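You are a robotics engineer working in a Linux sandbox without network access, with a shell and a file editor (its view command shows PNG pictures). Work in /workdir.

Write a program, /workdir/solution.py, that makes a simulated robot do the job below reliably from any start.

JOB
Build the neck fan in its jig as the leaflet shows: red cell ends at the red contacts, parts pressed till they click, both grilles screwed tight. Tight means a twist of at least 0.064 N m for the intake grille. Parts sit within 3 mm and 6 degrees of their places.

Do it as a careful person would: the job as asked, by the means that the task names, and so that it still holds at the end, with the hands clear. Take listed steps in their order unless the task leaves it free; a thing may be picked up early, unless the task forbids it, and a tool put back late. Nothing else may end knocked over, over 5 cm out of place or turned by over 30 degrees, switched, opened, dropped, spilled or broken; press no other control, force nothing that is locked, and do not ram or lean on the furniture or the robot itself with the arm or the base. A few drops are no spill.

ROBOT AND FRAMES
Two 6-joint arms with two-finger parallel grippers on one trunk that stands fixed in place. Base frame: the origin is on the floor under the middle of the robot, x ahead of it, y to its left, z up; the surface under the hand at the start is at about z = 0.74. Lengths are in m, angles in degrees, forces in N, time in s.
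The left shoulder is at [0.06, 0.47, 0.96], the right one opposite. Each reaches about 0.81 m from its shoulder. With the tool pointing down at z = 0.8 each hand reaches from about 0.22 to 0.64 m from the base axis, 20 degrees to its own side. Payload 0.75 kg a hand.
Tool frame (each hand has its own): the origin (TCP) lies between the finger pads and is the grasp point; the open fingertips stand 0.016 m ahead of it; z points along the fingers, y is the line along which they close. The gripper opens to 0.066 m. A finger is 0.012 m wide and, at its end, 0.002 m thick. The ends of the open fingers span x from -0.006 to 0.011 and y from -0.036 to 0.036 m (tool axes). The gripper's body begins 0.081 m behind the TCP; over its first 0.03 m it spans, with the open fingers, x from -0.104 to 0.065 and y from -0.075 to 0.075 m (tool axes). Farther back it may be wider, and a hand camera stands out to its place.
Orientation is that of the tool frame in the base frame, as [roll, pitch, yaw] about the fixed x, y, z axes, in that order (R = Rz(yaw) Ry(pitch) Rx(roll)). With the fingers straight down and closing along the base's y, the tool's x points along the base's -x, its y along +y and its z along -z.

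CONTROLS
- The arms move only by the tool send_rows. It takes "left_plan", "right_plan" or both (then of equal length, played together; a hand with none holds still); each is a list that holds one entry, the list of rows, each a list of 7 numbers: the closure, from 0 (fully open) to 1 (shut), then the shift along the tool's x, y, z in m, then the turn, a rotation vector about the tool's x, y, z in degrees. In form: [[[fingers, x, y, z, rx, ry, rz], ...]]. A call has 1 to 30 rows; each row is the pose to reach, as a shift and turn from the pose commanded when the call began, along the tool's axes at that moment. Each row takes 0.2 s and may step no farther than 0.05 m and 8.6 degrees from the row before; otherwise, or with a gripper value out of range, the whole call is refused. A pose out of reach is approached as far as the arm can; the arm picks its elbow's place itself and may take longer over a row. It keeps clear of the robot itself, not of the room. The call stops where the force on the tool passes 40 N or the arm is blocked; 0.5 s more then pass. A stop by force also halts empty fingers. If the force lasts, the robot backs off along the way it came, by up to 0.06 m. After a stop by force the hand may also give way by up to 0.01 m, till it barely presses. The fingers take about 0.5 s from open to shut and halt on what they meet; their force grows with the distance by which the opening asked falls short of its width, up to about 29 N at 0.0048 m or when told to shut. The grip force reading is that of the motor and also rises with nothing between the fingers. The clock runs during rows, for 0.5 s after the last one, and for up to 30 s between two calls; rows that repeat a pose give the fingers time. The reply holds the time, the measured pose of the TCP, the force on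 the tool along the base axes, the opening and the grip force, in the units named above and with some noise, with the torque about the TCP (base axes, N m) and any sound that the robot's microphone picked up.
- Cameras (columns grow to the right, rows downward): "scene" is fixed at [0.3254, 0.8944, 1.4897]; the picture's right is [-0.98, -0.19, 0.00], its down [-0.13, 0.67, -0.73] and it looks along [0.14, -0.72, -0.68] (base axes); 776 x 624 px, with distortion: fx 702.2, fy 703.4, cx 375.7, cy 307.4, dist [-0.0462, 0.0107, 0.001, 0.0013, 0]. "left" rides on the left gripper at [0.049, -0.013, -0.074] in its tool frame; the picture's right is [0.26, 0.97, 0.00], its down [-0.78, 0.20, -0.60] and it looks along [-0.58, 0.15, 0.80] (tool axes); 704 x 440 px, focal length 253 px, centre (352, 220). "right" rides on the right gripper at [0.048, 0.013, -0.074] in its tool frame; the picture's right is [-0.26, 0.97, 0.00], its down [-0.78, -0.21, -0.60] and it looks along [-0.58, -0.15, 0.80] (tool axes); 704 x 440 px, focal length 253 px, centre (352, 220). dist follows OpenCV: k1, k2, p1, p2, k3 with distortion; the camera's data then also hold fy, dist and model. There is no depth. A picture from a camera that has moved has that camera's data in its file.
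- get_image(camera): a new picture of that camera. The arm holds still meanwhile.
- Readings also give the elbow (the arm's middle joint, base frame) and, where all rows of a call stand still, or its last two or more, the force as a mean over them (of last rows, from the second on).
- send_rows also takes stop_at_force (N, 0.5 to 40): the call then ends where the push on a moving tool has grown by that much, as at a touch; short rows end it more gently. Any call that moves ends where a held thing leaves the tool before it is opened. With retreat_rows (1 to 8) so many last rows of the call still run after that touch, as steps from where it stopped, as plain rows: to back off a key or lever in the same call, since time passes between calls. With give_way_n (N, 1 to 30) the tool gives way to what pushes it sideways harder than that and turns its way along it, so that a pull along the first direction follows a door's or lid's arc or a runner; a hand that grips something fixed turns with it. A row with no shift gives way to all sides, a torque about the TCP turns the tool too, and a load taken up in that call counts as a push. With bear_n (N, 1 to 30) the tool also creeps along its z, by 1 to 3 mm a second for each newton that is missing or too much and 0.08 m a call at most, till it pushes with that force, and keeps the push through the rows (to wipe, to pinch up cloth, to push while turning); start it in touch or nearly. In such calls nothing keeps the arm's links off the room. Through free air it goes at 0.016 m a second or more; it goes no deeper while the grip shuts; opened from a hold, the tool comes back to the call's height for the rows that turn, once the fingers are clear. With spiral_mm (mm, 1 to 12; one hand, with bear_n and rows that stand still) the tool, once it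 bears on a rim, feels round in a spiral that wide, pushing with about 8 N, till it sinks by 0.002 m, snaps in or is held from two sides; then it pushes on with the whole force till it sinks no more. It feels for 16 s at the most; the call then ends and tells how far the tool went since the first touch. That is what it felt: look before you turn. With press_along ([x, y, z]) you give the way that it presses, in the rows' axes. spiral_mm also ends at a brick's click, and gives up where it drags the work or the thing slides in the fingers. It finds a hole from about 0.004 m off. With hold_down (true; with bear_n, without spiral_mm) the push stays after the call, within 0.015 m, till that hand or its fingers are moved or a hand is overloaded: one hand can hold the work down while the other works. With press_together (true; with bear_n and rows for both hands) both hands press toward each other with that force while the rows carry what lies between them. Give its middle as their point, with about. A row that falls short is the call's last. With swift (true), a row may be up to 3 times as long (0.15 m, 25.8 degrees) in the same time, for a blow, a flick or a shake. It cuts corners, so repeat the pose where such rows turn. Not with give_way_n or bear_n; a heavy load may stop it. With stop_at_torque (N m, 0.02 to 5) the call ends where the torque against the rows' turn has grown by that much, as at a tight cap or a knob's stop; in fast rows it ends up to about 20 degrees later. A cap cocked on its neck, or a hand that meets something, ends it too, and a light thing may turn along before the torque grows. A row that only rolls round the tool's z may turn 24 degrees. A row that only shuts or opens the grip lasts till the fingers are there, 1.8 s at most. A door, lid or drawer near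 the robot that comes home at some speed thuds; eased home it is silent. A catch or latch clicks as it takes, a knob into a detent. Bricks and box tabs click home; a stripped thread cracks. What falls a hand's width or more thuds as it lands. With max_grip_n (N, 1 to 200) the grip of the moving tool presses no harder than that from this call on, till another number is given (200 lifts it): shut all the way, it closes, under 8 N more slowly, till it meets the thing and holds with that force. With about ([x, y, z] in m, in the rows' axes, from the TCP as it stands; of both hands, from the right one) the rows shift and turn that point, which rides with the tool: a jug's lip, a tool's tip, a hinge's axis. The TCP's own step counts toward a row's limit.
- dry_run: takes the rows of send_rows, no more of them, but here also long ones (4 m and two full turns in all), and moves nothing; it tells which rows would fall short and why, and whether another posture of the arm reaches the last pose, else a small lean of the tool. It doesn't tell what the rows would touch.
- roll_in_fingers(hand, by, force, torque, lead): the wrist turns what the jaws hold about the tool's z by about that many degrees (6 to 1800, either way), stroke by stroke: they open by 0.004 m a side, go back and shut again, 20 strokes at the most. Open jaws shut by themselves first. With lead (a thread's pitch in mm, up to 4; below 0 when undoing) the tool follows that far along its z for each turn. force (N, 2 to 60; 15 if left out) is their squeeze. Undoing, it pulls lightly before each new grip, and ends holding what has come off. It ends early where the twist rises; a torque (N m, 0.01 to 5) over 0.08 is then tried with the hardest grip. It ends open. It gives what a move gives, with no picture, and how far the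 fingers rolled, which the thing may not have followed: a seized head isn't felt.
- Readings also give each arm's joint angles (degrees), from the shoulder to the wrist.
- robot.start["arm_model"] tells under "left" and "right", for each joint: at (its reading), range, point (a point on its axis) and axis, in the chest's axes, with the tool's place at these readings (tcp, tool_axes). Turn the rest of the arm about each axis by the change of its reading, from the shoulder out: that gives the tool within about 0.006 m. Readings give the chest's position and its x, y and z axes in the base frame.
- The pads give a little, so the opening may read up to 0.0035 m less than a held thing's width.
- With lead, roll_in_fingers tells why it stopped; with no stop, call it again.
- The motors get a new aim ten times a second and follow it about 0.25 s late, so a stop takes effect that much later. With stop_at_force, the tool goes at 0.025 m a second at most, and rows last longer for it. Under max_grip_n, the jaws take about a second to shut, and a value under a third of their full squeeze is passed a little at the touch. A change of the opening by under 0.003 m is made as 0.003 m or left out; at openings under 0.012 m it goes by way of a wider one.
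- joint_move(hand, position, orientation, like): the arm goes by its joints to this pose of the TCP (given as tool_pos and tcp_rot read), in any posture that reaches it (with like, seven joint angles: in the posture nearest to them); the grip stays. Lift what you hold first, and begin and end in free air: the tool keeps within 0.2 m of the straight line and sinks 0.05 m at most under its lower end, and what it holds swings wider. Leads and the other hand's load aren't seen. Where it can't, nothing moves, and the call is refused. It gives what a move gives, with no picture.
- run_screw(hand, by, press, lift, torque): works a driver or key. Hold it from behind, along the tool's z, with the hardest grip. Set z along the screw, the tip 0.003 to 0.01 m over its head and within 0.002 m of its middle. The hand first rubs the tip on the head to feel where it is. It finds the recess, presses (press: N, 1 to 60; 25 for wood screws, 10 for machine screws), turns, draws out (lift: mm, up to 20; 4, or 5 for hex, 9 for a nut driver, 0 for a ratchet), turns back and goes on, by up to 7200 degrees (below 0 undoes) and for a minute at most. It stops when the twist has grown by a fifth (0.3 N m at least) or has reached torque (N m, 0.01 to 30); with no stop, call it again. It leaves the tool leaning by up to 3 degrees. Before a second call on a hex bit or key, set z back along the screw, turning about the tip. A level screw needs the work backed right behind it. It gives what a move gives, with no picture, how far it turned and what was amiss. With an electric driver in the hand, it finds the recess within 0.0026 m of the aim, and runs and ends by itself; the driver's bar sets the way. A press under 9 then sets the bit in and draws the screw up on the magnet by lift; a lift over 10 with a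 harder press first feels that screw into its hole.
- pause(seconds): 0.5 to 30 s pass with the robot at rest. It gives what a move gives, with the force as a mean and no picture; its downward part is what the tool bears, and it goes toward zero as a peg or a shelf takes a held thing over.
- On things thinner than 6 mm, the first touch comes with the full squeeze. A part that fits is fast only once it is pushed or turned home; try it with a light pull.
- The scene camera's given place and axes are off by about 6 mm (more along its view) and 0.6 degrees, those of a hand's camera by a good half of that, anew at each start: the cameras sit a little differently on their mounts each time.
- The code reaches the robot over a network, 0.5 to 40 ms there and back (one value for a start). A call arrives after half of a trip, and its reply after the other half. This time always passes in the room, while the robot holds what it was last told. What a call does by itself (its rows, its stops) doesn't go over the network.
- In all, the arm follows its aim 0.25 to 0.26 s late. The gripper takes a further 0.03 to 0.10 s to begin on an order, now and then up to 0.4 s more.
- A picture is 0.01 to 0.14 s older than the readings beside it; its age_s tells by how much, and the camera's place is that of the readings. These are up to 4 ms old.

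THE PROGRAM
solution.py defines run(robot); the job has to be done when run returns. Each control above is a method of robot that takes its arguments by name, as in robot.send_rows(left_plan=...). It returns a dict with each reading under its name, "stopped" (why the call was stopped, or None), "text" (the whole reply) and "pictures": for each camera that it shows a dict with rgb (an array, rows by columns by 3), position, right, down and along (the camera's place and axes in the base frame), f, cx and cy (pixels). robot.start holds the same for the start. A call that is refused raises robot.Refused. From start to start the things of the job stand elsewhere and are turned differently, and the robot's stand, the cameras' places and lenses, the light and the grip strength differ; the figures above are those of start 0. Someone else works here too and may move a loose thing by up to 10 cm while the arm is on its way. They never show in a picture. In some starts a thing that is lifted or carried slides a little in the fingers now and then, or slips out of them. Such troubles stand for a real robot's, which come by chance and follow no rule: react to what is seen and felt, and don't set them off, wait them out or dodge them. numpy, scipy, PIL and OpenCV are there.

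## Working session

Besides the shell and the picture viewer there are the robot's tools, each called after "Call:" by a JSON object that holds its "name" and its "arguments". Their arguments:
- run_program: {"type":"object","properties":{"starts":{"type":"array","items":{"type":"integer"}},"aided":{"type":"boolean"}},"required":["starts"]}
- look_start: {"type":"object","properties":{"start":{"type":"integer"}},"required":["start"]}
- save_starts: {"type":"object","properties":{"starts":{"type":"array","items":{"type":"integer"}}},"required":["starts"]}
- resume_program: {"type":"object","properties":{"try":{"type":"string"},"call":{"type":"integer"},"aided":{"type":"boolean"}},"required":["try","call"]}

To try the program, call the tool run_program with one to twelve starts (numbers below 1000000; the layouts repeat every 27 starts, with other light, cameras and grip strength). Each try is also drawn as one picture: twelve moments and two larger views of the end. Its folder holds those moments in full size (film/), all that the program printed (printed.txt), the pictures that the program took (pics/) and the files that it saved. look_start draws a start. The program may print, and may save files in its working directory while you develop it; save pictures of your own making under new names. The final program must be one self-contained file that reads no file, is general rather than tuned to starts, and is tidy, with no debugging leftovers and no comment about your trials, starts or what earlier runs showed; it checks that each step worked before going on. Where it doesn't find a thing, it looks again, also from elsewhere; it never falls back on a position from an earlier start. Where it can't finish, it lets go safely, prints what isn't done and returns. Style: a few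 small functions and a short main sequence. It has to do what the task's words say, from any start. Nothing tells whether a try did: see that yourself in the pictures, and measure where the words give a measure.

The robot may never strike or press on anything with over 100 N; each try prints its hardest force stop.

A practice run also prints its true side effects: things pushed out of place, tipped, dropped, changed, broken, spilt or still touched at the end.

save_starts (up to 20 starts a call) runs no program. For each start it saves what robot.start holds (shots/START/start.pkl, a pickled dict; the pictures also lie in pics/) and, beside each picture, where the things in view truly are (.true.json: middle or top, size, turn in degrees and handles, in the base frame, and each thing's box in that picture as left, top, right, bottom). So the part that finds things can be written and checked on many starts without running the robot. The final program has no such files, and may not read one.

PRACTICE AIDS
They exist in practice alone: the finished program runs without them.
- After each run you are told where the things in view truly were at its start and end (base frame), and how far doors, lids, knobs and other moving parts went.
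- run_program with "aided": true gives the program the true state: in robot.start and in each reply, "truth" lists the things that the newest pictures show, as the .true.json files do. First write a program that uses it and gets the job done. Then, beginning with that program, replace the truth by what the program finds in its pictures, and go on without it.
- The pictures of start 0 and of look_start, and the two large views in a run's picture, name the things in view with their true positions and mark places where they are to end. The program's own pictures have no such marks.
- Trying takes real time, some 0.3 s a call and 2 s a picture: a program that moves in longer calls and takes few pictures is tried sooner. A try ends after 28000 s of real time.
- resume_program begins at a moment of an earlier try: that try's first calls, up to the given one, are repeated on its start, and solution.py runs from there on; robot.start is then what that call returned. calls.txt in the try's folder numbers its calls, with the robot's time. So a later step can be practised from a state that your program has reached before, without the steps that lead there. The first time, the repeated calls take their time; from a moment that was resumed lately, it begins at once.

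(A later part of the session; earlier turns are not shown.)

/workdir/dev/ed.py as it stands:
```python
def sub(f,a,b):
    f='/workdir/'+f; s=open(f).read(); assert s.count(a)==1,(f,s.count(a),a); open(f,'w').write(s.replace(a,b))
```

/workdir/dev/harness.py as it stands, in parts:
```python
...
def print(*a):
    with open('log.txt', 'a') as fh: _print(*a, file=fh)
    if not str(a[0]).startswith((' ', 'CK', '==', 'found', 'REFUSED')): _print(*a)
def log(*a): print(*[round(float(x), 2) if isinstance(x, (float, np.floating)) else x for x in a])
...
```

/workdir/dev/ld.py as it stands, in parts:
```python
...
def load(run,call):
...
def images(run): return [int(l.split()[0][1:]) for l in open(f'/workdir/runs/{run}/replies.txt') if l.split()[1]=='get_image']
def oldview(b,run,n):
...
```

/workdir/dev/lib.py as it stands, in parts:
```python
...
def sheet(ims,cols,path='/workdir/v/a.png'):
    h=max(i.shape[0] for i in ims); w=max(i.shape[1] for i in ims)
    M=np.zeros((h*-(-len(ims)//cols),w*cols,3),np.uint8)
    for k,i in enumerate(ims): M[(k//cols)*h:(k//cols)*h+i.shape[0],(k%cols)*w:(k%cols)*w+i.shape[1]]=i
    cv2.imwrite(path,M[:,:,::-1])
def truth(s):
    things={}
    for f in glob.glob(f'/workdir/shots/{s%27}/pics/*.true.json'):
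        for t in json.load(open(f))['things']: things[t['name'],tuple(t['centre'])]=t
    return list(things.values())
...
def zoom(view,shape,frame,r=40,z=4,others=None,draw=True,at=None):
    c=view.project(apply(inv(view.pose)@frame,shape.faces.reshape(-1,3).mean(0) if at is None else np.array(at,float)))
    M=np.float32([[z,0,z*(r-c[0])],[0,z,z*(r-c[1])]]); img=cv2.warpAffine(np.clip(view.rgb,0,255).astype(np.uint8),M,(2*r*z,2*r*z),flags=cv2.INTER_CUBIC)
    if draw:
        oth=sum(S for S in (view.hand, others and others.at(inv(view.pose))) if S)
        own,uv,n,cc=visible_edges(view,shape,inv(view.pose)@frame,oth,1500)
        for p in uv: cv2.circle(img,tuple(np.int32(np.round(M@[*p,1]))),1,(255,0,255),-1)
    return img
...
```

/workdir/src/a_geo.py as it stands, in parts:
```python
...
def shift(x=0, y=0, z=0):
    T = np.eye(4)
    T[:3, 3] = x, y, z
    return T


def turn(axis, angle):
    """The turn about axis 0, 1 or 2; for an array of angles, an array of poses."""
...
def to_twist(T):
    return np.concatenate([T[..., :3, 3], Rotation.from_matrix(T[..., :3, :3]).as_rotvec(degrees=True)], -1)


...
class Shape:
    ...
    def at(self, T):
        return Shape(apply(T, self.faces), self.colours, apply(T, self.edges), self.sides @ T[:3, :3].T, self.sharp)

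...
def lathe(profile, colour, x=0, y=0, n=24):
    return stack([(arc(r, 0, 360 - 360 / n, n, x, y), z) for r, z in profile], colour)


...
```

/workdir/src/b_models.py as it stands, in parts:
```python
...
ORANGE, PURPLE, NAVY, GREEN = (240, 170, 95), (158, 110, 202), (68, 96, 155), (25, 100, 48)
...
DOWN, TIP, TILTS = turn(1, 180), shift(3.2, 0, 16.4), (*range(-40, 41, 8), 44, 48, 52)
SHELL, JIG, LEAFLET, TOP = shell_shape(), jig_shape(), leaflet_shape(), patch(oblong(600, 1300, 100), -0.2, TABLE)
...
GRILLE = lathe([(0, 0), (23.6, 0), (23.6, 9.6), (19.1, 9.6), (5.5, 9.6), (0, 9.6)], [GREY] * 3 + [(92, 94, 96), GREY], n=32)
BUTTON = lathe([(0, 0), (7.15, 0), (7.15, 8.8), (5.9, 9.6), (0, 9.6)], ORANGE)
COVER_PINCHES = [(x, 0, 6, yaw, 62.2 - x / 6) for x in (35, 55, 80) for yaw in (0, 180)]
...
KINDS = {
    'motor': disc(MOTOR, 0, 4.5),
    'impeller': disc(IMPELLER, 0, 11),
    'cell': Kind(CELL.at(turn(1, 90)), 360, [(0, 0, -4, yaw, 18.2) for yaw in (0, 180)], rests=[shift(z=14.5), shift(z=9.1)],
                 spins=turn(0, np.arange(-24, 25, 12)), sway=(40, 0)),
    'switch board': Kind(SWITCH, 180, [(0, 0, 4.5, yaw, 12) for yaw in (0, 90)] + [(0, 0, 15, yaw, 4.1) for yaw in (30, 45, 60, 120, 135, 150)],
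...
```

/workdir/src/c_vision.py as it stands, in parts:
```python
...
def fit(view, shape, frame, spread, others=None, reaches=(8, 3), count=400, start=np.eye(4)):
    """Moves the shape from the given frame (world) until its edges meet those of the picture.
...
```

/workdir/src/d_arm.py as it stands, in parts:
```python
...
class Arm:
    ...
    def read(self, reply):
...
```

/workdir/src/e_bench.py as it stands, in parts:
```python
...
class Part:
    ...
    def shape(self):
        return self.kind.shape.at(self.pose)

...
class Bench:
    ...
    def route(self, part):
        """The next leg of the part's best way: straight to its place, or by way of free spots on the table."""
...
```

```bash
cd /workdir/dev; cat > lv.py <<'E'
"""collect in-hand views"""
from ld import *
out=[]
for run in sys.argv[2:]:
    L=open(f'/workdir/runs/{run}/log.txt').read().split('\nCK ')[1:]
    I=images(run)
    for blk in L:
        n=int(blk.split()[1]); k=blk.count('\n  load')
        if not k or 'hunt' in blk.split('==')[0]: continue
        b=load(run,n); p=b.parts[int(blk.split()[0])]
        if p.pose is None or any(a.load for a in b.arms): continue
        if 'FINAL' not in blk: continue
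        leg=b.route(p); lines=[l for l in blk.split('\n') if l.startswith('  load')]
        for j,m in enumerate([i for i in I if i>n][2:2+k]):
            v=oldview(b,run,m); v.rgb=np.clip(v.rgb,0,255).astype(np.uint8)
            out.append(dict(run=run,ck=n,j=j,name=p.name,view=v,grip=leg.grip,tool=leg.arm.tool,assembly=[(q.name,q.pose) for q in b.parts if q.fitted],line=lines[j]))
        print(run,n,p.name,k,flush=True)
pickle.dump(out,open(sys.argv[1],'wb'))
E
(python lv.py /tmp/lv_a.pkl 042_start108 042_start109 042_start110 042_start116 042_start117 > /tmp/lva.txt 2>&1 &) ; python lv.py /tmp/lv_b.pkl 042_start118 042_start119 042_start120 042_start130 042_start134 | tail -3; sleep 20; tail -3 /tmp/lva.txt; ls -la /tmp/lv_*
```

```text
042_start134 1151 grille 4
042_start134 1316 pad 2
042_start134 1362 button 2
042_start117 676 button cover 2
042_start117 757 grille 2
042_start117 926 grille 2
-rw-r--r-- 1 agent agent 133146505 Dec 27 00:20 /tmp/lv_b.pkl
```

```bash
cd /workdir/dev; sleep 5; cat > lv2.py <<'E'
from ld import *
D=pickle.load(open('/tmp/lv_a.pkl','rb'))+pickle.load(open('/tmp/lv_b.pkl','rb'))
for d in D: d['view'].rgb=d['view'].rgb.astype(np.float32)
def others(d): return sum([JIG,SHELL]+[KINDS[n].shape.at(P) for n,P in d['assembly']])
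if __name__=='__main__':
    ims=[]
    for d in D:
        if d['name']=='button':
            print(d['run'],d['line'])
            ims.append(zoom(d['view'],KINDS['button'].shape,d['tool']@inv(d['grip']),30,5,None,draw=len(ims)%2))
    sheet(ims,4)
E
python lv2.py
```

```text
042_start108   load 0.5 [-0.82 -0.04  1.53  1.23 -5.46 -1.24] wide 0.55 [  1.11  -1.13  -3.36  -3.97 -25.05   2.59] 13.0
042_start108   load 0.49 [-0.38 -0.58 -0.12 -0.49 -5.3   0.57] wide 0.51 [ -0.34  -0.61  -0.87  -1.81 -10.07   1.59] 13.0
042_start116   load 0.7 [-1.77 -0.69  0.86  0.31  0.86  0.51] wide 0.81 [-5.17 -1.16  7.41 -0.53 -0.93  6.69] 12.7
042_start116   load 0.83 [ 0.12  0.1  -0.07 -0.37  0.51 -1.25] wide 0.84 [ 0.21 -0.09 -0.27 -1.17  0.42 -2.4 ] 12.7
042_start118   load 0.68 [-2.29 -0.08  3.72 -1.95 -6.12 -3.67] wide 0.78 [-4.77 -0.39  8.1  -0.05 -4.68 -4.51] 12.6
042_start118   load 0.68 [-2.04  0.05  3.34 -2.08 -5.1  -4.97] wide 0.8 [-4.03 -0.17  6.75 -0.82 -4.76 -9.33] 12.6
042_start120   load 0.64 [-1.1   0.44  0.35  1.28 -3.31  2.91] wide 0.7 [ -2.28   0.19   1.82  -2.9   -5.42 -11.49] 12.6
042_start120   load 0.75 [-2.58 -0.07  2.48  0.07 -3.38 -0.44] wide 0.78 [ -4.81  -1.43   6.3   -1.42  -0.61 -10.65] 12.6
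042_start130   load 0.78 [-1.44  0.68  3.34  1.77 -3.7   4.39] wide 0.83 [-2.51  0.91  4.99  1.2  -6.87 10.01] 12.6
042_start130   load 0.59 [ 0.63  0.71  1.07 -0.39  1.   -1.84] wide 0.86 [ -5.72   1.37  11.05  -0.84   1.75 -13.88] 12.6
042_start134   load 0.78 [ 0.1  -0.04  1.4   0.23  0.63  1.14] wide 0.87 [-3.23 -1.23  7.54 -0.66  1.83  1.76] 12.5
042_start134   load 0.79 [-0.03 -0.12  1.61  0.16  0.43  0.81] wide 0.87 [-3.59 -1.39  8.04 -0.54  0.88 -0.67] 12.5
```

View /workdir/v/a.png

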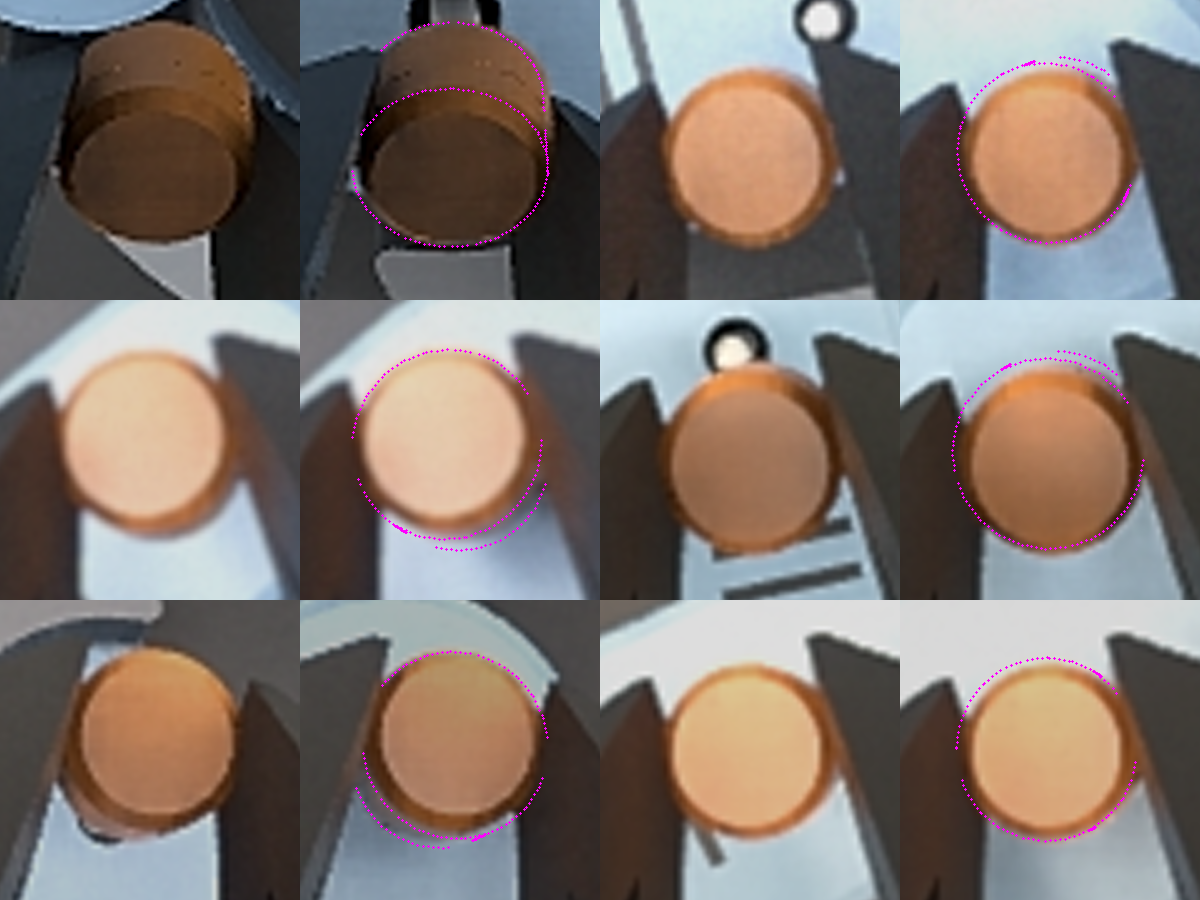

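```bash
cd /workdir/dev; cat > lv3.py <<'E'
from lv2 import *
for prof,ch in (([(0,0),(7.15,0),(7.15,8.8),(5.9,9.6),(0,9.6)],ORANGE),([(0,0),(7.15,0),(7.15,7.9),(6.2,9.6),(0,9.6)],(205,120,50)),([(0,0),(7,0),(7,7.9),(6.1,9.6),(0,9.6)],(205,120,50)),([(0,0),(7,0),(7,8.2),(6,9.6),(0,9.6)],(225,130,55))):
    B=lathe(prof,[ORANGE,ORANGE,ch,ORANGE]); print(prof)
    for d in D:
        if d['name']=='button':
            pinch=d['tool']@TIP; shape=B.at(inv(d['grip']@TIP)); o=others(d)
            f,q,_=fit(d['view'],shape,pinch,[1,.5,.7,1,2,2],o,(8,4,3)); g,q2,_=fit(d['view'],shape,pinch,[4,.7,4,2,10,10],o,(8,4,3))
            print(d['run'][-3:],'%.2f'%q,to_twist(inv(pinch)@f),'%.2f'%q2,to_twist(inv(pinch)@g))
E
python lv3.py; grep -h -A3 "touch" ../runs/042_start{108,116,118,120,130,134}/log.txt >/dev/null; for r in 108 116 118 120 130 134; do grep touch ../runs/042_start$r/log.txt | tail -1; done
```

```text
[(0, 0), (7.15, 0), (7.15, 8.8), (5.9, 9.6), (0, 9.6)]
108 0.43 [ 0.81 -0.25 -0.48 -3.66  2.6   1.56] 0.52 [  0.4    0.78   1.39   2.45  11.92 -11.28]
108 0.54 [-0.22  0.03  0.6  -1.66  4.39  1.69] 0.57 [ 0.13 -0.01  0.56 -1.98  9.11 10.77]
116 0.77 [-1.86  0.2   1.47  0.9  -3.77  2.35] 0.84 [-4.97 -1.29  7.5  -1.58 -1.29  9.73]
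116 0.77 [-1.27 -0.01  1.19  0.   -1.23  1.46] 0.81 [-4.13 -1.17  6.21 -0.54 -0.79 -3.43]
118 0.62 [-1.03 -0.78  3.54 -2.23 -4.46 -1.83] 0.78 [-4.09 -1.1   8.71 -1.58 -3.47 -3.  ]
118 0.60 [-0.4  -0.69  2.7  -1.95 -3.33 -4.97] 0.81 [ -3.42  -1.04   7.34  -0.62  -3.62 -10.62]
120 0.62 [-1.38  0.72  0.46  0.89 -3.83  1.61] 0.76 [-2.67  0.26  2.56 -0.42 -4.45 -0.6 ]
120 0.70 [-1.94  0.44  1.45  0.64 -3.57  0.99] 0.80 [ -4.62  -1.08   5.88  -1.6   -1.48 -12.03]
130 0.75 [-1.16  0.74  3.7   1.46 -3.63  4.61] 0.82 [-2.6   1.05  5.71  1.63 -7.52  9.25]
130 0.66 [-0.68  0.77  2.73  2.19 -5.15  6.02] 0.81 [-3.78  1.09  7.54  2.05 -6.3   5.33]
134 0.80 [-0.84 -0.01  1.13  0.24  0.7   0.9 ] 0.85 [-3.75 -1.1   6.25 -1.69  0.46 -9.61]
134 0.80 [-1.03 -0.05  1.43  0.18  0.44  0.73] 0.85 [ -3.7   -1.05   6.22  -2.21   0.89 -10.35]
[(0, 0), (7.15, 0), (7.15, 7.9), (6.2, 9.6), (0, 9.6)]
108 0.52 [0.45 0.34 0.25 0.27 3.28 0.12] 0.55 [ 0.31  0.44  0.99  0.2   5.56 -1.57]
108 0.57 [ 0.16  0.21 -0.31  0.19  2.14 -0.71] 0.57 [ 0.51  0.03 -0.56  1.4   4.63  6.47]
116 0.86 [-1.84 -0.27  1.67 -0.42 -2.85  0.58] 0.87 [-2.33 -0.35  2.32 -0.61 -4.42  0.24]
116 0.88 [-2.15 -0.46  2.68 -0.17 -1.    1.04] 0.89 [-2.72 -0.64  3.6   0.03 -1.69  1.23]
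118 0.84 [-1.1  -0.34  3.07  0.02  2.38 -0.46] 0.85 [-1.58 -0.46  3.96  0.24  2.38 -1.18]
118 0.81 [-0.96 -0.21  2.72 -0.71  1.8  -2.72] 0.83 [-1.35 -0.33  3.45 -0.31  1.78 -4.26]
120 0.75 [-2.27 -0.28  2.04 -0.25 -1.42  0.82] 0.76 [-2.69 -0.48  2.76  0.46 -1.72 -4.01]
120 0.79 [-2.27 -0.26  2.18 -0.55 -0.89 -0.46] 0.81 [-2.75 -0.39  2.86 -0.4  -1.72 -2.66]
130 0.75 [-0.04  0.08  1.35  0.63 -0.93  1.17] 0.77 [-0.55  0.28  2.16  0.2  -1.31  2.75]
130 0.79 [-0.79  0.19  2.25  0.8  -1.16  1.44] 0.77 [-1.56  0.18  3.71  2.73  0.77 -6.57]
134 0.88 [-1.8  -0.38  2.85  0.01  0.71  0.3 ] 0.89 [-2.31 -0.54  3.85  0.23  1.41  0.77]
134 0.89 [-1.81 -0.38  2.88 -0.03  0.68  0.19] 0.89 [-2.3  -0.5   3.77  0.03  0.99  0.73]
[(0, 0), (7, 0), (7, 7.9), (6.1, 9.6), (0, 9.6)]
108 0.56 [ 0.85  0.27 -0.36 -0.06  3.62  0.01] 0.57 [ 0.97  0.28 -0.24 -0.18  5.51 -1.22]
108 0.57 [ 0.69  0.17 -1.1  -0.57  2.74 -1.08] 0.57 [ 1.14  0.02 -1.81 -0.73  4.49 -4.2 ]
116 0.86 [-1.33 -0.    0.68 -0.68 -3.33 -0.84] 0.87 [-1.49 -0.05  0.84 -0.62 -4.35 -4.18]
116 0.88 [-1.49 -0.24  1.49 -0.08 -1.16  0.74] 0.89 [-1.81 -0.39  2.01  0.49 -1.54 -0.46]
118 0.83 [-0.45 -0.19  1.85 -0.05  2.33 -0.47] 0.83 [-0.68 -0.25  2.29 -0.09  2.48 -0.35]
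118 0.80 [-0.33 -0.07  1.56 -0.62  1.73 -2.51] 0.77 [-0.42 -0.18  1.75 -0.1   1.9  -4.01]
120 0.72 [-1.7  -0.03  0.97 -0.86 -2.27 -1.06] 0.73 [-1.55 -0.34  1.1   1.68 -0.49 -6.13]
120 0.80 [-1.59 -0.12  1.11 -0.29 -0.5   0.33] 0.81 [-1.88 -0.14  1.42 -0.65 -1.87 -2.45]
130 0.73 [ 0.41 -0.04  0.41  0.4  -1.05  1.58] 0.74 [ 0.27  0.03  0.62  0.1  -1.14  3.17]
130 0.79 [-0.09  0.01  1.01  0.49 -0.81  2.35] 0.79 [-0.27  0.01  1.28  1.09 -1.01  1.69]
134 0.87 [-1.16 -0.16  1.72 -0.18  0.6   0.41] 0.88 [-1.44 -0.26  2.32  0.05  1.35  0.7 ]
134 0.89 [-1.13 -0.17  1.69 -0.04  0.62  0.45] 0.90 [-1.42 -0.28  2.24  0.17  0.97  0.08]
[(0, 0), (7, 0), (7, 8.2), (6, 9.6), (0, 9.6)]
108 0.52 [ 0.83  0.27 -0.4  -0.14  2.9   0.17] 0.52 [ 1.11  0.24 -0.65 -0.49  5.22 -1.87]
108 0.57 [ 0.86  0.09 -1.42 -0.47  2.68 -0.78] 0.56 [ 1.15  0.06 -1.98 -1.12  3.28 -6.04]
116 0.85 [-1.13  0.05  0.5  -0.54 -2.45 -0.87] 0.85 [-1.36  0.05  0.59 -0.77 -4.34 -4.91]
116 0.85 [-1.26 -0.17  1.12  0.07 -0.96  0.19] 0.86 [-1.52 -0.23  1.55 -0.03 -1.29  0.99]
118 0.80 [-0.36 -0.13  1.64 -0.23  2.01  0.38] 0.80 [-0.62 -0.17  2.14 -0.55  2.08  0.24]
118 0.76 [-0.2  -0.01  1.25 -0.7   1.54 -2.46] 0.77 [-0.38 -0.08  1.6  -0.5   1.92 -4.62]
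120 0.69 [-1.49  0.04  0.68 -0.84 -2.05 -1.07] 0.69 [-1.47 -0.19  0.86  0.82 -1.43 -6.75]
120 0.73 [-1.39 -0.04  0.78 -0.4  -0.66 -0.52] 0.77 [-1.64 -0.23  1.19  0.5  -0.85 -2.65]
130 0.69 [ 0.24 -0.09  0.41  0.53 -1.51  1.6 ] 0.71 [ 0.15 -0.01  0.54  0.05 -1.91  2.8 ]
130 0.77 [-0.39  0.    1.33  0.45 -0.64  2.27] 0.74 [-0.47  0.03  2.17  1.36  4.29 -4.49]
134 0.84 [-0.96 -0.08  1.36 -0.16  0.5   0.1 ] 0.87 [-1.2  -0.16  1.89 -0.01  1.3   0.74]
134 0.87 [-0.93 -0.09  1.31 -0.08  0.47  0.08] 0.88 [-1.21 -0.16  1.85 -0.09  0.87 -0.58]
  touch [ 1.19 -0.31 -2.67] [1.7 0.  7.4]
  touch [ 0.36  0.06 -4.64] [-2.1 -2.6  1.1]
  touch [ 1.73  1.05 11.47] [-4.2 -3.2  2.5]
  touch [ 0.66  0.45 -3.28] [-3.9 -4.4  6.7]
  touch [-1.33  0.45 -6.92] [-5.6  5.7  1.5]
  touch [ 0.64  0.71 -1.22] [-9.8 -8.8  7.6]
```

```bash
cd /workdir/dev; python - <<'E'
from lib import *
for t in truth(3):
    print(t['name'],t.get('size'))
E
cat > lv3.py <<'E'
from lv2 import *
for prof,ch in (([(0,0),(6.9,0),(6.9,7.9),(5.9,9.6),(0,9.6)],(205,120,50)),([(0,0),(7,0),(7,7.5),(6,9.0),(0,9.0)],(205,120,50)),([(0,0),(7,0),(7,7.6),(5.85,9.6),(0,9.6)],(205,120,50))):
    B=lathe(prof,[ORANGE,ORANGE,ch,ORANGE]); print(prof)
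    for d in D:
        if d['name']=='button':
            pinch=d['tool']@TIP; shape=B.at(inv(d['grip']@TIP)); o=others(d)
            f,q,_=fit(d['view'],shape,pinch,[1,.5,.7,1,2,2],o,(8,4,3)); g,q2,_=fit(d['view'],shape,pinch,[4,.7,4,2,10,10],o,(8,4,3))
            print(d['run'][-3:],'%.2f'%q,to_twist(inv(pinch)@f),'%.2f'%q2,to_twist(inv(pinch)@g))
E
python lv3.py
```

```text
blower motor [0.022, 0.022, 0.01]
white impeller [0.044, 0.044, 0.019]
purple cell [0.018, 0.065, 0.018]
charge board [0.023, 0.019, 0.016]
socket cover [0.062, 0.171, 0.019]
intake grille [0.048, 0.048, 0.01]
blower motor [0.022, 0.022, 0.01]
white impeller [0.044, 0.044, 0.019]
purple cell [0.018, 0.065, 0.018]
switch board [0.023, 0.019, 0.026]
button cover [0.062, 0.171, 0.019]
intake grille [0.048, 0.048, 0.01]
orange button [0.014, 0.014, 0.01]
neck pad [0.148, 0.059, 0.014]
cell cradle [0.088, 0.048, 0.008]
neck fan shell [0.194, 0.229, 0.034]
[(0, 0), (6.9, 0), (6.9, 7.9), (5.9, 9.6), (0, 9.6)]
108 0.57 [ 1.27  0.19 -1.18 -0.62  3.13 -0.65] 0.55 [ 1.71  0.04 -1.97 -0.83  4.18 -5.07]
108 0.58 [ 1.25 -0.01 -2.22 -0.78  2.31 -0.78] 0.58 [ 1.71 -0.19 -3.03 -0.63  3.47 -2.8 ]
116 0.86 [-0.57  0.21 -0.54 -0.42 -2.92 -0.82] 0.87 [-0.53  0.32 -0.98 -0.75 -5.09 -4.76]
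116 0.87 [-0.79  0.03  0.23 -0.01 -1.39 -0.12] 0.87 [-0.84 -0.05  0.26  0.63 -1.88 -2.59]
118 0.81 [ 0.24 -0.    0.58 -0.14  2.55 -0.37] 0.81 [ 0.22 -0.01  0.65 -0.18  2.89 -0.62]
118 0.80 [ 0.38  0.13  0.23 -0.74  1.98 -2.74] 0.79 [ 0.33  0.01  0.32  0.14  2.31 -5.01]
120 0.72 [-1.    0.05 -0.06 -0.14 -1.36 -0.67] 0.72 [-0.43  0.01 -0.79  1.21 -0.78 -4.58]
120 0.78 [-0.84  0.08 -0.14 -0.24 -0.74  0.01] 0.78 [-0.96  0.15 -0.16 -0.92 -2.26 -2.85]
130 0.68 [ 0.74 -0.23 -0.35  0.51 -0.2   1.36] 0.72 [ 1.06 -0.23 -1.02 -0.29 -1.5   6.06]
130 0.79 [ 0.25 -0.2   0.24  0.49 -0.1   2.23] 0.78 [-0.15  0.16  1.81 -0.94  5.91 -8.18]
134 0.86 [-0.45  0.06  0.55  0.01  1.11 -0.75] 0.86 [-0.51  0.02  0.65  0.03  1.06 -2.52]
134 0.87 [-0.45  0.1   0.48 -0.34  0.49 -0.49] 0.88 [-0.46  0.04  0.61 -0.14  1.28 -2.88]
[(0, 0), (7, 0), (7, 7.5), (6, 9.0), (0, 9.0)]
108 0.54 [ 1.1   0.22 -1.31 -0.2   4.16 -0.18] 0.55 [ 1.76 -0.03 -2.53 -0.25  5.82 -2.4 ]
108 0.59 [ 1.08 -0.02 -2.44 -0.05  2.74 -0.78] 0.57 [ 1.75 -0.23 -3.62 -0.13  3.81 -6.97]
116 0.85 [-0.88 -0.    0.07 -0.57 -2.19 -1.  ] 0.86 [-0.98  0.1  -0.17 -1.24 -4.94 -5.1 ]
116 0.87 [-1.06 -0.17  0.67 -0.09 -0.96  0.11] 0.87 [-1.22 -0.22  0.93 -0.02 -1.36  0.36]
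118 0.82 [-0.01 -0.12  1.17 -0.41  1.68  0.19] 0.83 [-0.08 -0.15  1.31 -0.47  2.   -0.22]
118 0.79 [ 0.16 -0.04  0.78 -0.57  1.33 -2.52] 0.80 [ 0.13 -0.09  0.85 -0.54  1.57 -4.85]
120 0.70 [-1.25  0.03  0.19 -0.95 -1.87 -1.05] 0.74 [-1.33 -0.03  0.39 -0.77 -1.97 -4.14]
120 0.79 [-1.11 -0.06  0.24 -0.36 -0.29  0.14] 0.79 [-1.24 -0.07  0.32 -0.63 -1.45 -3.35]
130 0.71 [ 0.67 -0.05  0.07  0.5  -0.55  1.51] 0.71 [ 0.66 -0.07 -0.04  0.67 -1.06  4.48]
130 0.79 [ 0.    0.    0.84  0.46 -0.88  2.68] 0.71 [ 0.05 -0.19  0.73  2.33 -1.36 -4.26]
134 0.87 [-0.64 -0.08  0.84 -0.11  0.54  0.31] 0.88 [-0.78 -0.16  1.18  0.14  1.36  0.31]
134 0.88 [-0.65 -0.12  0.88 -0.01  0.6   0.16] 0.88 [-0.77 -0.17  1.11  0.24  0.91 -0.12]
[(0, 0), (7, 0), (7, 7.6), (5.85, 9.6), (0, 9.6)]
108 0.55 [ 1.12  0.15 -1.09 -0.22  2.47 -0.65] 0.54 [ 1.53 -0.01 -1.86 -0.25  3.27 -4.93]
108 0.57 [ 1.15 -0.04 -2.12 -0.42  1.93 -0.47] 0.58 [ 1.57 -0.2  -3.07 -0.41  1.8  -2.66]
116 0.85 [-0.65  0.06 -0.25  0.04 -2.2  -0.04] 0.86 [-0.65  0.1  -0.39 -0.03 -3.19 -1.44]
116 0.86 [-0.83 -0.    0.26  0.08 -1.47  0.11] 0.86 [-0.92 -0.06  0.39  0.41 -1.8  -0.89]
118 0.82 [ 0.33 -0.03  0.47  0.03  2.62 -0.36] 0.82 [ 0.31 -0.05  0.55  0.07  3.2  -0.82]
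118 0.79 [ 0.41  0.12  0.26 -0.78  2.28 -2.52] 0.78 [ 0.52  0.1   0.07 -0.69  2.74 -6.39]
120 0.71 [-0.94  0.18 -0.37 -0.82 -2.78 -0.99] 0.73 [-0.38  0.1  -1.17  0.69 -2.5  -6.55]
120 0.77 [-0.84  0.1  -0.25 -0.35 -1.23 -0.51] 0.77 [-0.91  0.07 -0.24 -0.2  -2.11 -2.74]
130 0.69 [ 0.77 -0.2  -0.33  0.38  0.04  1.06] 0.72 [ 1.14 -0.34 -1.08  0.7  -1.05  3.58]
130 0.80 [ 0.34 -0.25  0.16  0.71  0.21  2.07] 0.80 [-0.11  0.17  1.81 -0.6   6.02 -8.45]
134 0.85 [-0.43  0.08  0.46 -0.18  0.59  0.16] 0.85 [-0.41 -0.01  0.53  0.46  1.39  0.07]
134 0.86 [-0.38  0.06  0.4   0.01  0.62  0.54] 0.87 [-0.38  0.02  0.43  0.29  0.99 -0.07]
```

```bash
cd /workdir/dev; python - <<'E'
from ed import sub
sub('src/b_models.py',"BUTTON = lathe([(0, 0), (7.15, 0), (7.15, 8.8), (5.9, 9.6), (0, 9.6)], ORANGE)",
"BUTTON = lathe([(0, 0), (2.3, 0), (7, 0), (7, 7.6), (5.87, 9.6), (0, 9.6)], [(150, 85, 35), ORANGE, ORANGE, (205, 120, 50), ORANGE])")
E
cat > lv4.py <<'E'
from lv2 import *
SL=[shift(x) for x in (0,4,-4,8,-8)]+[turn(1,a) for a in (15,-15)]
t=time.time()
for d in D[int(sys.argv[1])::2]:
    pinch=d['tool']@TIP; shape=KINDS[d['name']].shape.at(inv(d['grip']@TIP)); o=others(d)
    f,q,_=fit(d['view'],shape,pinch,[1,.5,.7,1,2,2],o,(8,4,3))
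    R=[fit(d['view'],shape,pinch@S,[2,.6,1.5,2,8,4],o,(8,4,3)) for S in SL]
    k=int(np.argmax([r[1] for r in R]))
    if R[k][1]>q+0.035: print(d['run'][-3:],d['ck'],d['name'],'%.2f'%q,to_twist(inv(pinch)@f),k,'%.2f'%R[k][1],to_twist(inv(pinch)@R[k][0]),flush=True)
print(len(D),time.time()-t)
E
export OMP_NUM_THREADS=1 OPENBLAS_NUM_THREADS=1; (python lv4.py 0 > /tmp/o0 &); python lv4.py 1 > /tmp/o1; sleep 8; cat /tmp/o0 /tmp/o1 | sort
```

```text
108 988 charge board 0.58 [-0.15  0.32  0.51 -0.84  0.39 -0.33] 6 0.62 [-0.65  0.21  0.03 -0.65 -5.99 -0.48]
109 1289 grille 0.60 [ -1.41   0.23  -1.34  -0.14 -10.68   0.4 ] 6 0.65 [ -1.42   0.06  -1.09   0.31 -16.25  -1.97]
110 598 charge board 0.57 [ 0.37  0.32  0.45 -2.07 -0.31 -1.15] 6 0.63 [-0.57  0.56  0.82 -3.7  -5.03 -1.13]
110 645 socket cover 0.57 [ 0.55 -0.01  2.48 -0.38 -0.29 -0.13] 3 0.73 [ 8.2  -0.21  1.39 -0.99  0.49 -0.14]
110 645 socket cover 0.65 [-0.77 -0.18  1.73 -0.36 -0.26  0.34] 1 0.79 [ 4.31 -0.28  1.45 -0.58  0.59  0.31]
117 321 cell 0.47 [ 0.45 -0.32  1.23  0.13  0.3  -0.47] 2 0.51 [-2.74  0.29  4.27  0.14  2.61 -1.11]
118 441 switch board 0.69 [-0.65  0.13  0.11  0.78 -0.81 -1.32] 0 0.73 [-0.74 -0.04  0.43  2.53 -0.78 -2.31]
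118 441 switch board 0.72 [-0.58 -0.06  0.26  1.1  -0.68 -1.41] 0 0.79 [-0.6  -0.49  0.64  0.52 -2.2  -5.08]
120 416 cell 0.68 [-1.25  0.1  -0.9   0.04 -1.15  0.12] 6 0.78 [-1.36  0.07 -0.76  0.29 -1.41  0.1 ]
130 1308 button 0.69 [ 0.74 -0.19 -0.26  0.38  0.    1.11] 2 0.73 [ 0.53 -0.16 -0.1   0.5  -1.19  0.94]
130 557 charge board 0.75 [ 0.01  0.11  2.05 -0.04 -0.58 -0.44] 0 0.79 [-1.32  0.56  4.16 -1.06  0.85 -0.62]
134 1151 grille 0.23 [ 0.45  0.66 -0.4   0.08  1.77 -0.62] 5 0.50 [ 3.75  0.17 -3.35  3.79 26.41 -1.73]
134 1151 grille 0.23 [-0.87  0.48  0.1   1.21  1.32 -1.06] 5 0.55 [ 4.73 -0.07 -3.91  2.13 23.04 -2.37]
134 1151 grille 0.24 [ 0.14  0.64 -0.19  0.75  1.89 -0.38] 5 0.52 [ 4.22  0.22 -3.43  2.84 24.5  -0.56]
134 1151 grille 0.38 [ 2.    0.79 -0.86  0.13  8.63 -0.51] 0 0.43 [ 3.5   0.21 -2.54  1.84 12.23 -2.  ]
289 37.41842865943909
289 39.78433346748352
```

```bash
cd /workdir; cat runs/042_start1*/replies.txt | grep -o "heard: [^|]*" | sort | uniq -c; cat runs/042_start1*/replies.txt | grep -v "heard" | grep -o "[^|]*\(snap\|pop\)[^|]*" | sed 's/[0-9.]\+/N/g' | sort | uniq -c | head; grep -A75 "CK 11 883" runs/042_start134/log.txt | grep "stroke\|twist" | cut -c1-220
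```

```text
      1 heard: pop
      1 heard: pop, snap 
     75 heard: snap
     26 heard: snap 
  stroke 90 did -89.54 [56.31 64.07 33.9  -7.94 79.3  86.74] [ -0.55 -64.04  40.76] 46.8 [-3.8 -6.   8.1] [-0.14  0.1   0.08] 
  stroke 170 did -169.43 [54.1  62.31 37.77 -1.36 76.12 61.42] [ -2.81 -64.64  38.27] 45.6 [1.5 3.7 2.2] [-0.1  -0.07  0.07] 
  stroke 170 did -169.38 [54.11 63.5  35.21 -1.77 78.13 62.67] [ -1.35 -65.09  39.14] 46.8 [6.6 8.1 4.5] [0.03 0.1  0.05] 
  stroke 170 did -169.95 [54.38 60.46 40.79 -3.12 73.87 63.59] [  0.07 -66.75  41.63] 46.4 [ 0.9 -0.7 -0.5] [-0.07 -0.12  0.05] 
  stroke 170 did -169.78 [54.54 63.62 34.84 -2.97 78.7  63.21] [ -1.8  -65.79  39.79] 45.6 [4.7 4.  3. ] [-0.05  0.11  0.07] 
  stroke 170 did -169.71 [54.37 61.52 38.73 -2.99 75.57 63.31] [ -0.13 -66.55  41.3 ] 46.8 [ 0.  -2.2  0.7] [ 0.07 -0.09  0.06] 
  stroke 170 did -155.62 [54.59 63.23 34.1  -2.07 79.4  48.77] [ -3.86 -62.76  47.66] 45.6 [-6.7 -8.5 -0.7] [ 0.08 -0.1  -0.14] stopped in row 20 (right hand): the torque grew by
     twist [-0.17 -0.11  0.06] -157.1 45.6
     twist [-0.04 -0.09  0.06] -159.4 45.6
     twist [ 0.04 -0.03  0.1 ] -162.1 45.6
     twist [ 0.04 -0.04  0.13] -164.5 45.6
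     twist [-0.03  0.01  0.14] -166.79 45.6
  stroke 170 did -26.41 [ 54.59  64.61  33.77  -1.12  79.27 -80.34] [ -3.07 -64.55  35.12] 60.8 [3.7 6.7 1.4] [-0.11 -0.01 -0.23] stopped in row 4 (right hand): the torque grew by 
     twist [-0.17  0.15  0.12] -27.71 60.8
     twist [-0.08  0.1   0.15] -30.02 60.8
     twist [-0.04  0.13  0.09] -32.72 60.8
     twist [-0.06  0.1   0.1 ] -35.32 60.8
     twist [-0.22  0.39  0.12] -37.54 60.8
  stroke 170 did -3.21 [  54.43   63.98   33.46   -1.58   80.03 -103.27] [  0.64 -65.15  43.22] 45.6 [0.2 2.7 1. ] [-0.11 -0.01 -0.17] stopped in row 3 (right hand): the torque grew by 
     twist [ 0.05 -0.03  0.11] -4.8 45.6
     twist [ 0.11 -0.04  0.13] -7.11 45.6
     twist [ 0.04 -0.03  0.09] -9.82 45.6
     twist [0.01 0.15 0.13] -12.12 45.6
     twist [0.   0.11 0.15] -14.82 45.6
  stroke 170 did -4.99 [  54.42   64.16   33.14   -1.93   80.14 -101.93] [  1.99 -65.69  42.99] 45.6 [3.6 6.  3.3] [-0.24  0.05 -0.18] stopped in row 3 (right hand): the torque grew by 
     twist [-0.17  0.24  0.14] -6.49 45.6
     twist [-0.02 -0.06  0.09] -9.0 45.6
     twist [0.03 0.07 0.1 ] -11.59 45.6
     twist [0.07 0.08 0.12] -14.09 45.6
     twist [ 0.16 -0.25  0.17] -16.4 45.6
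```

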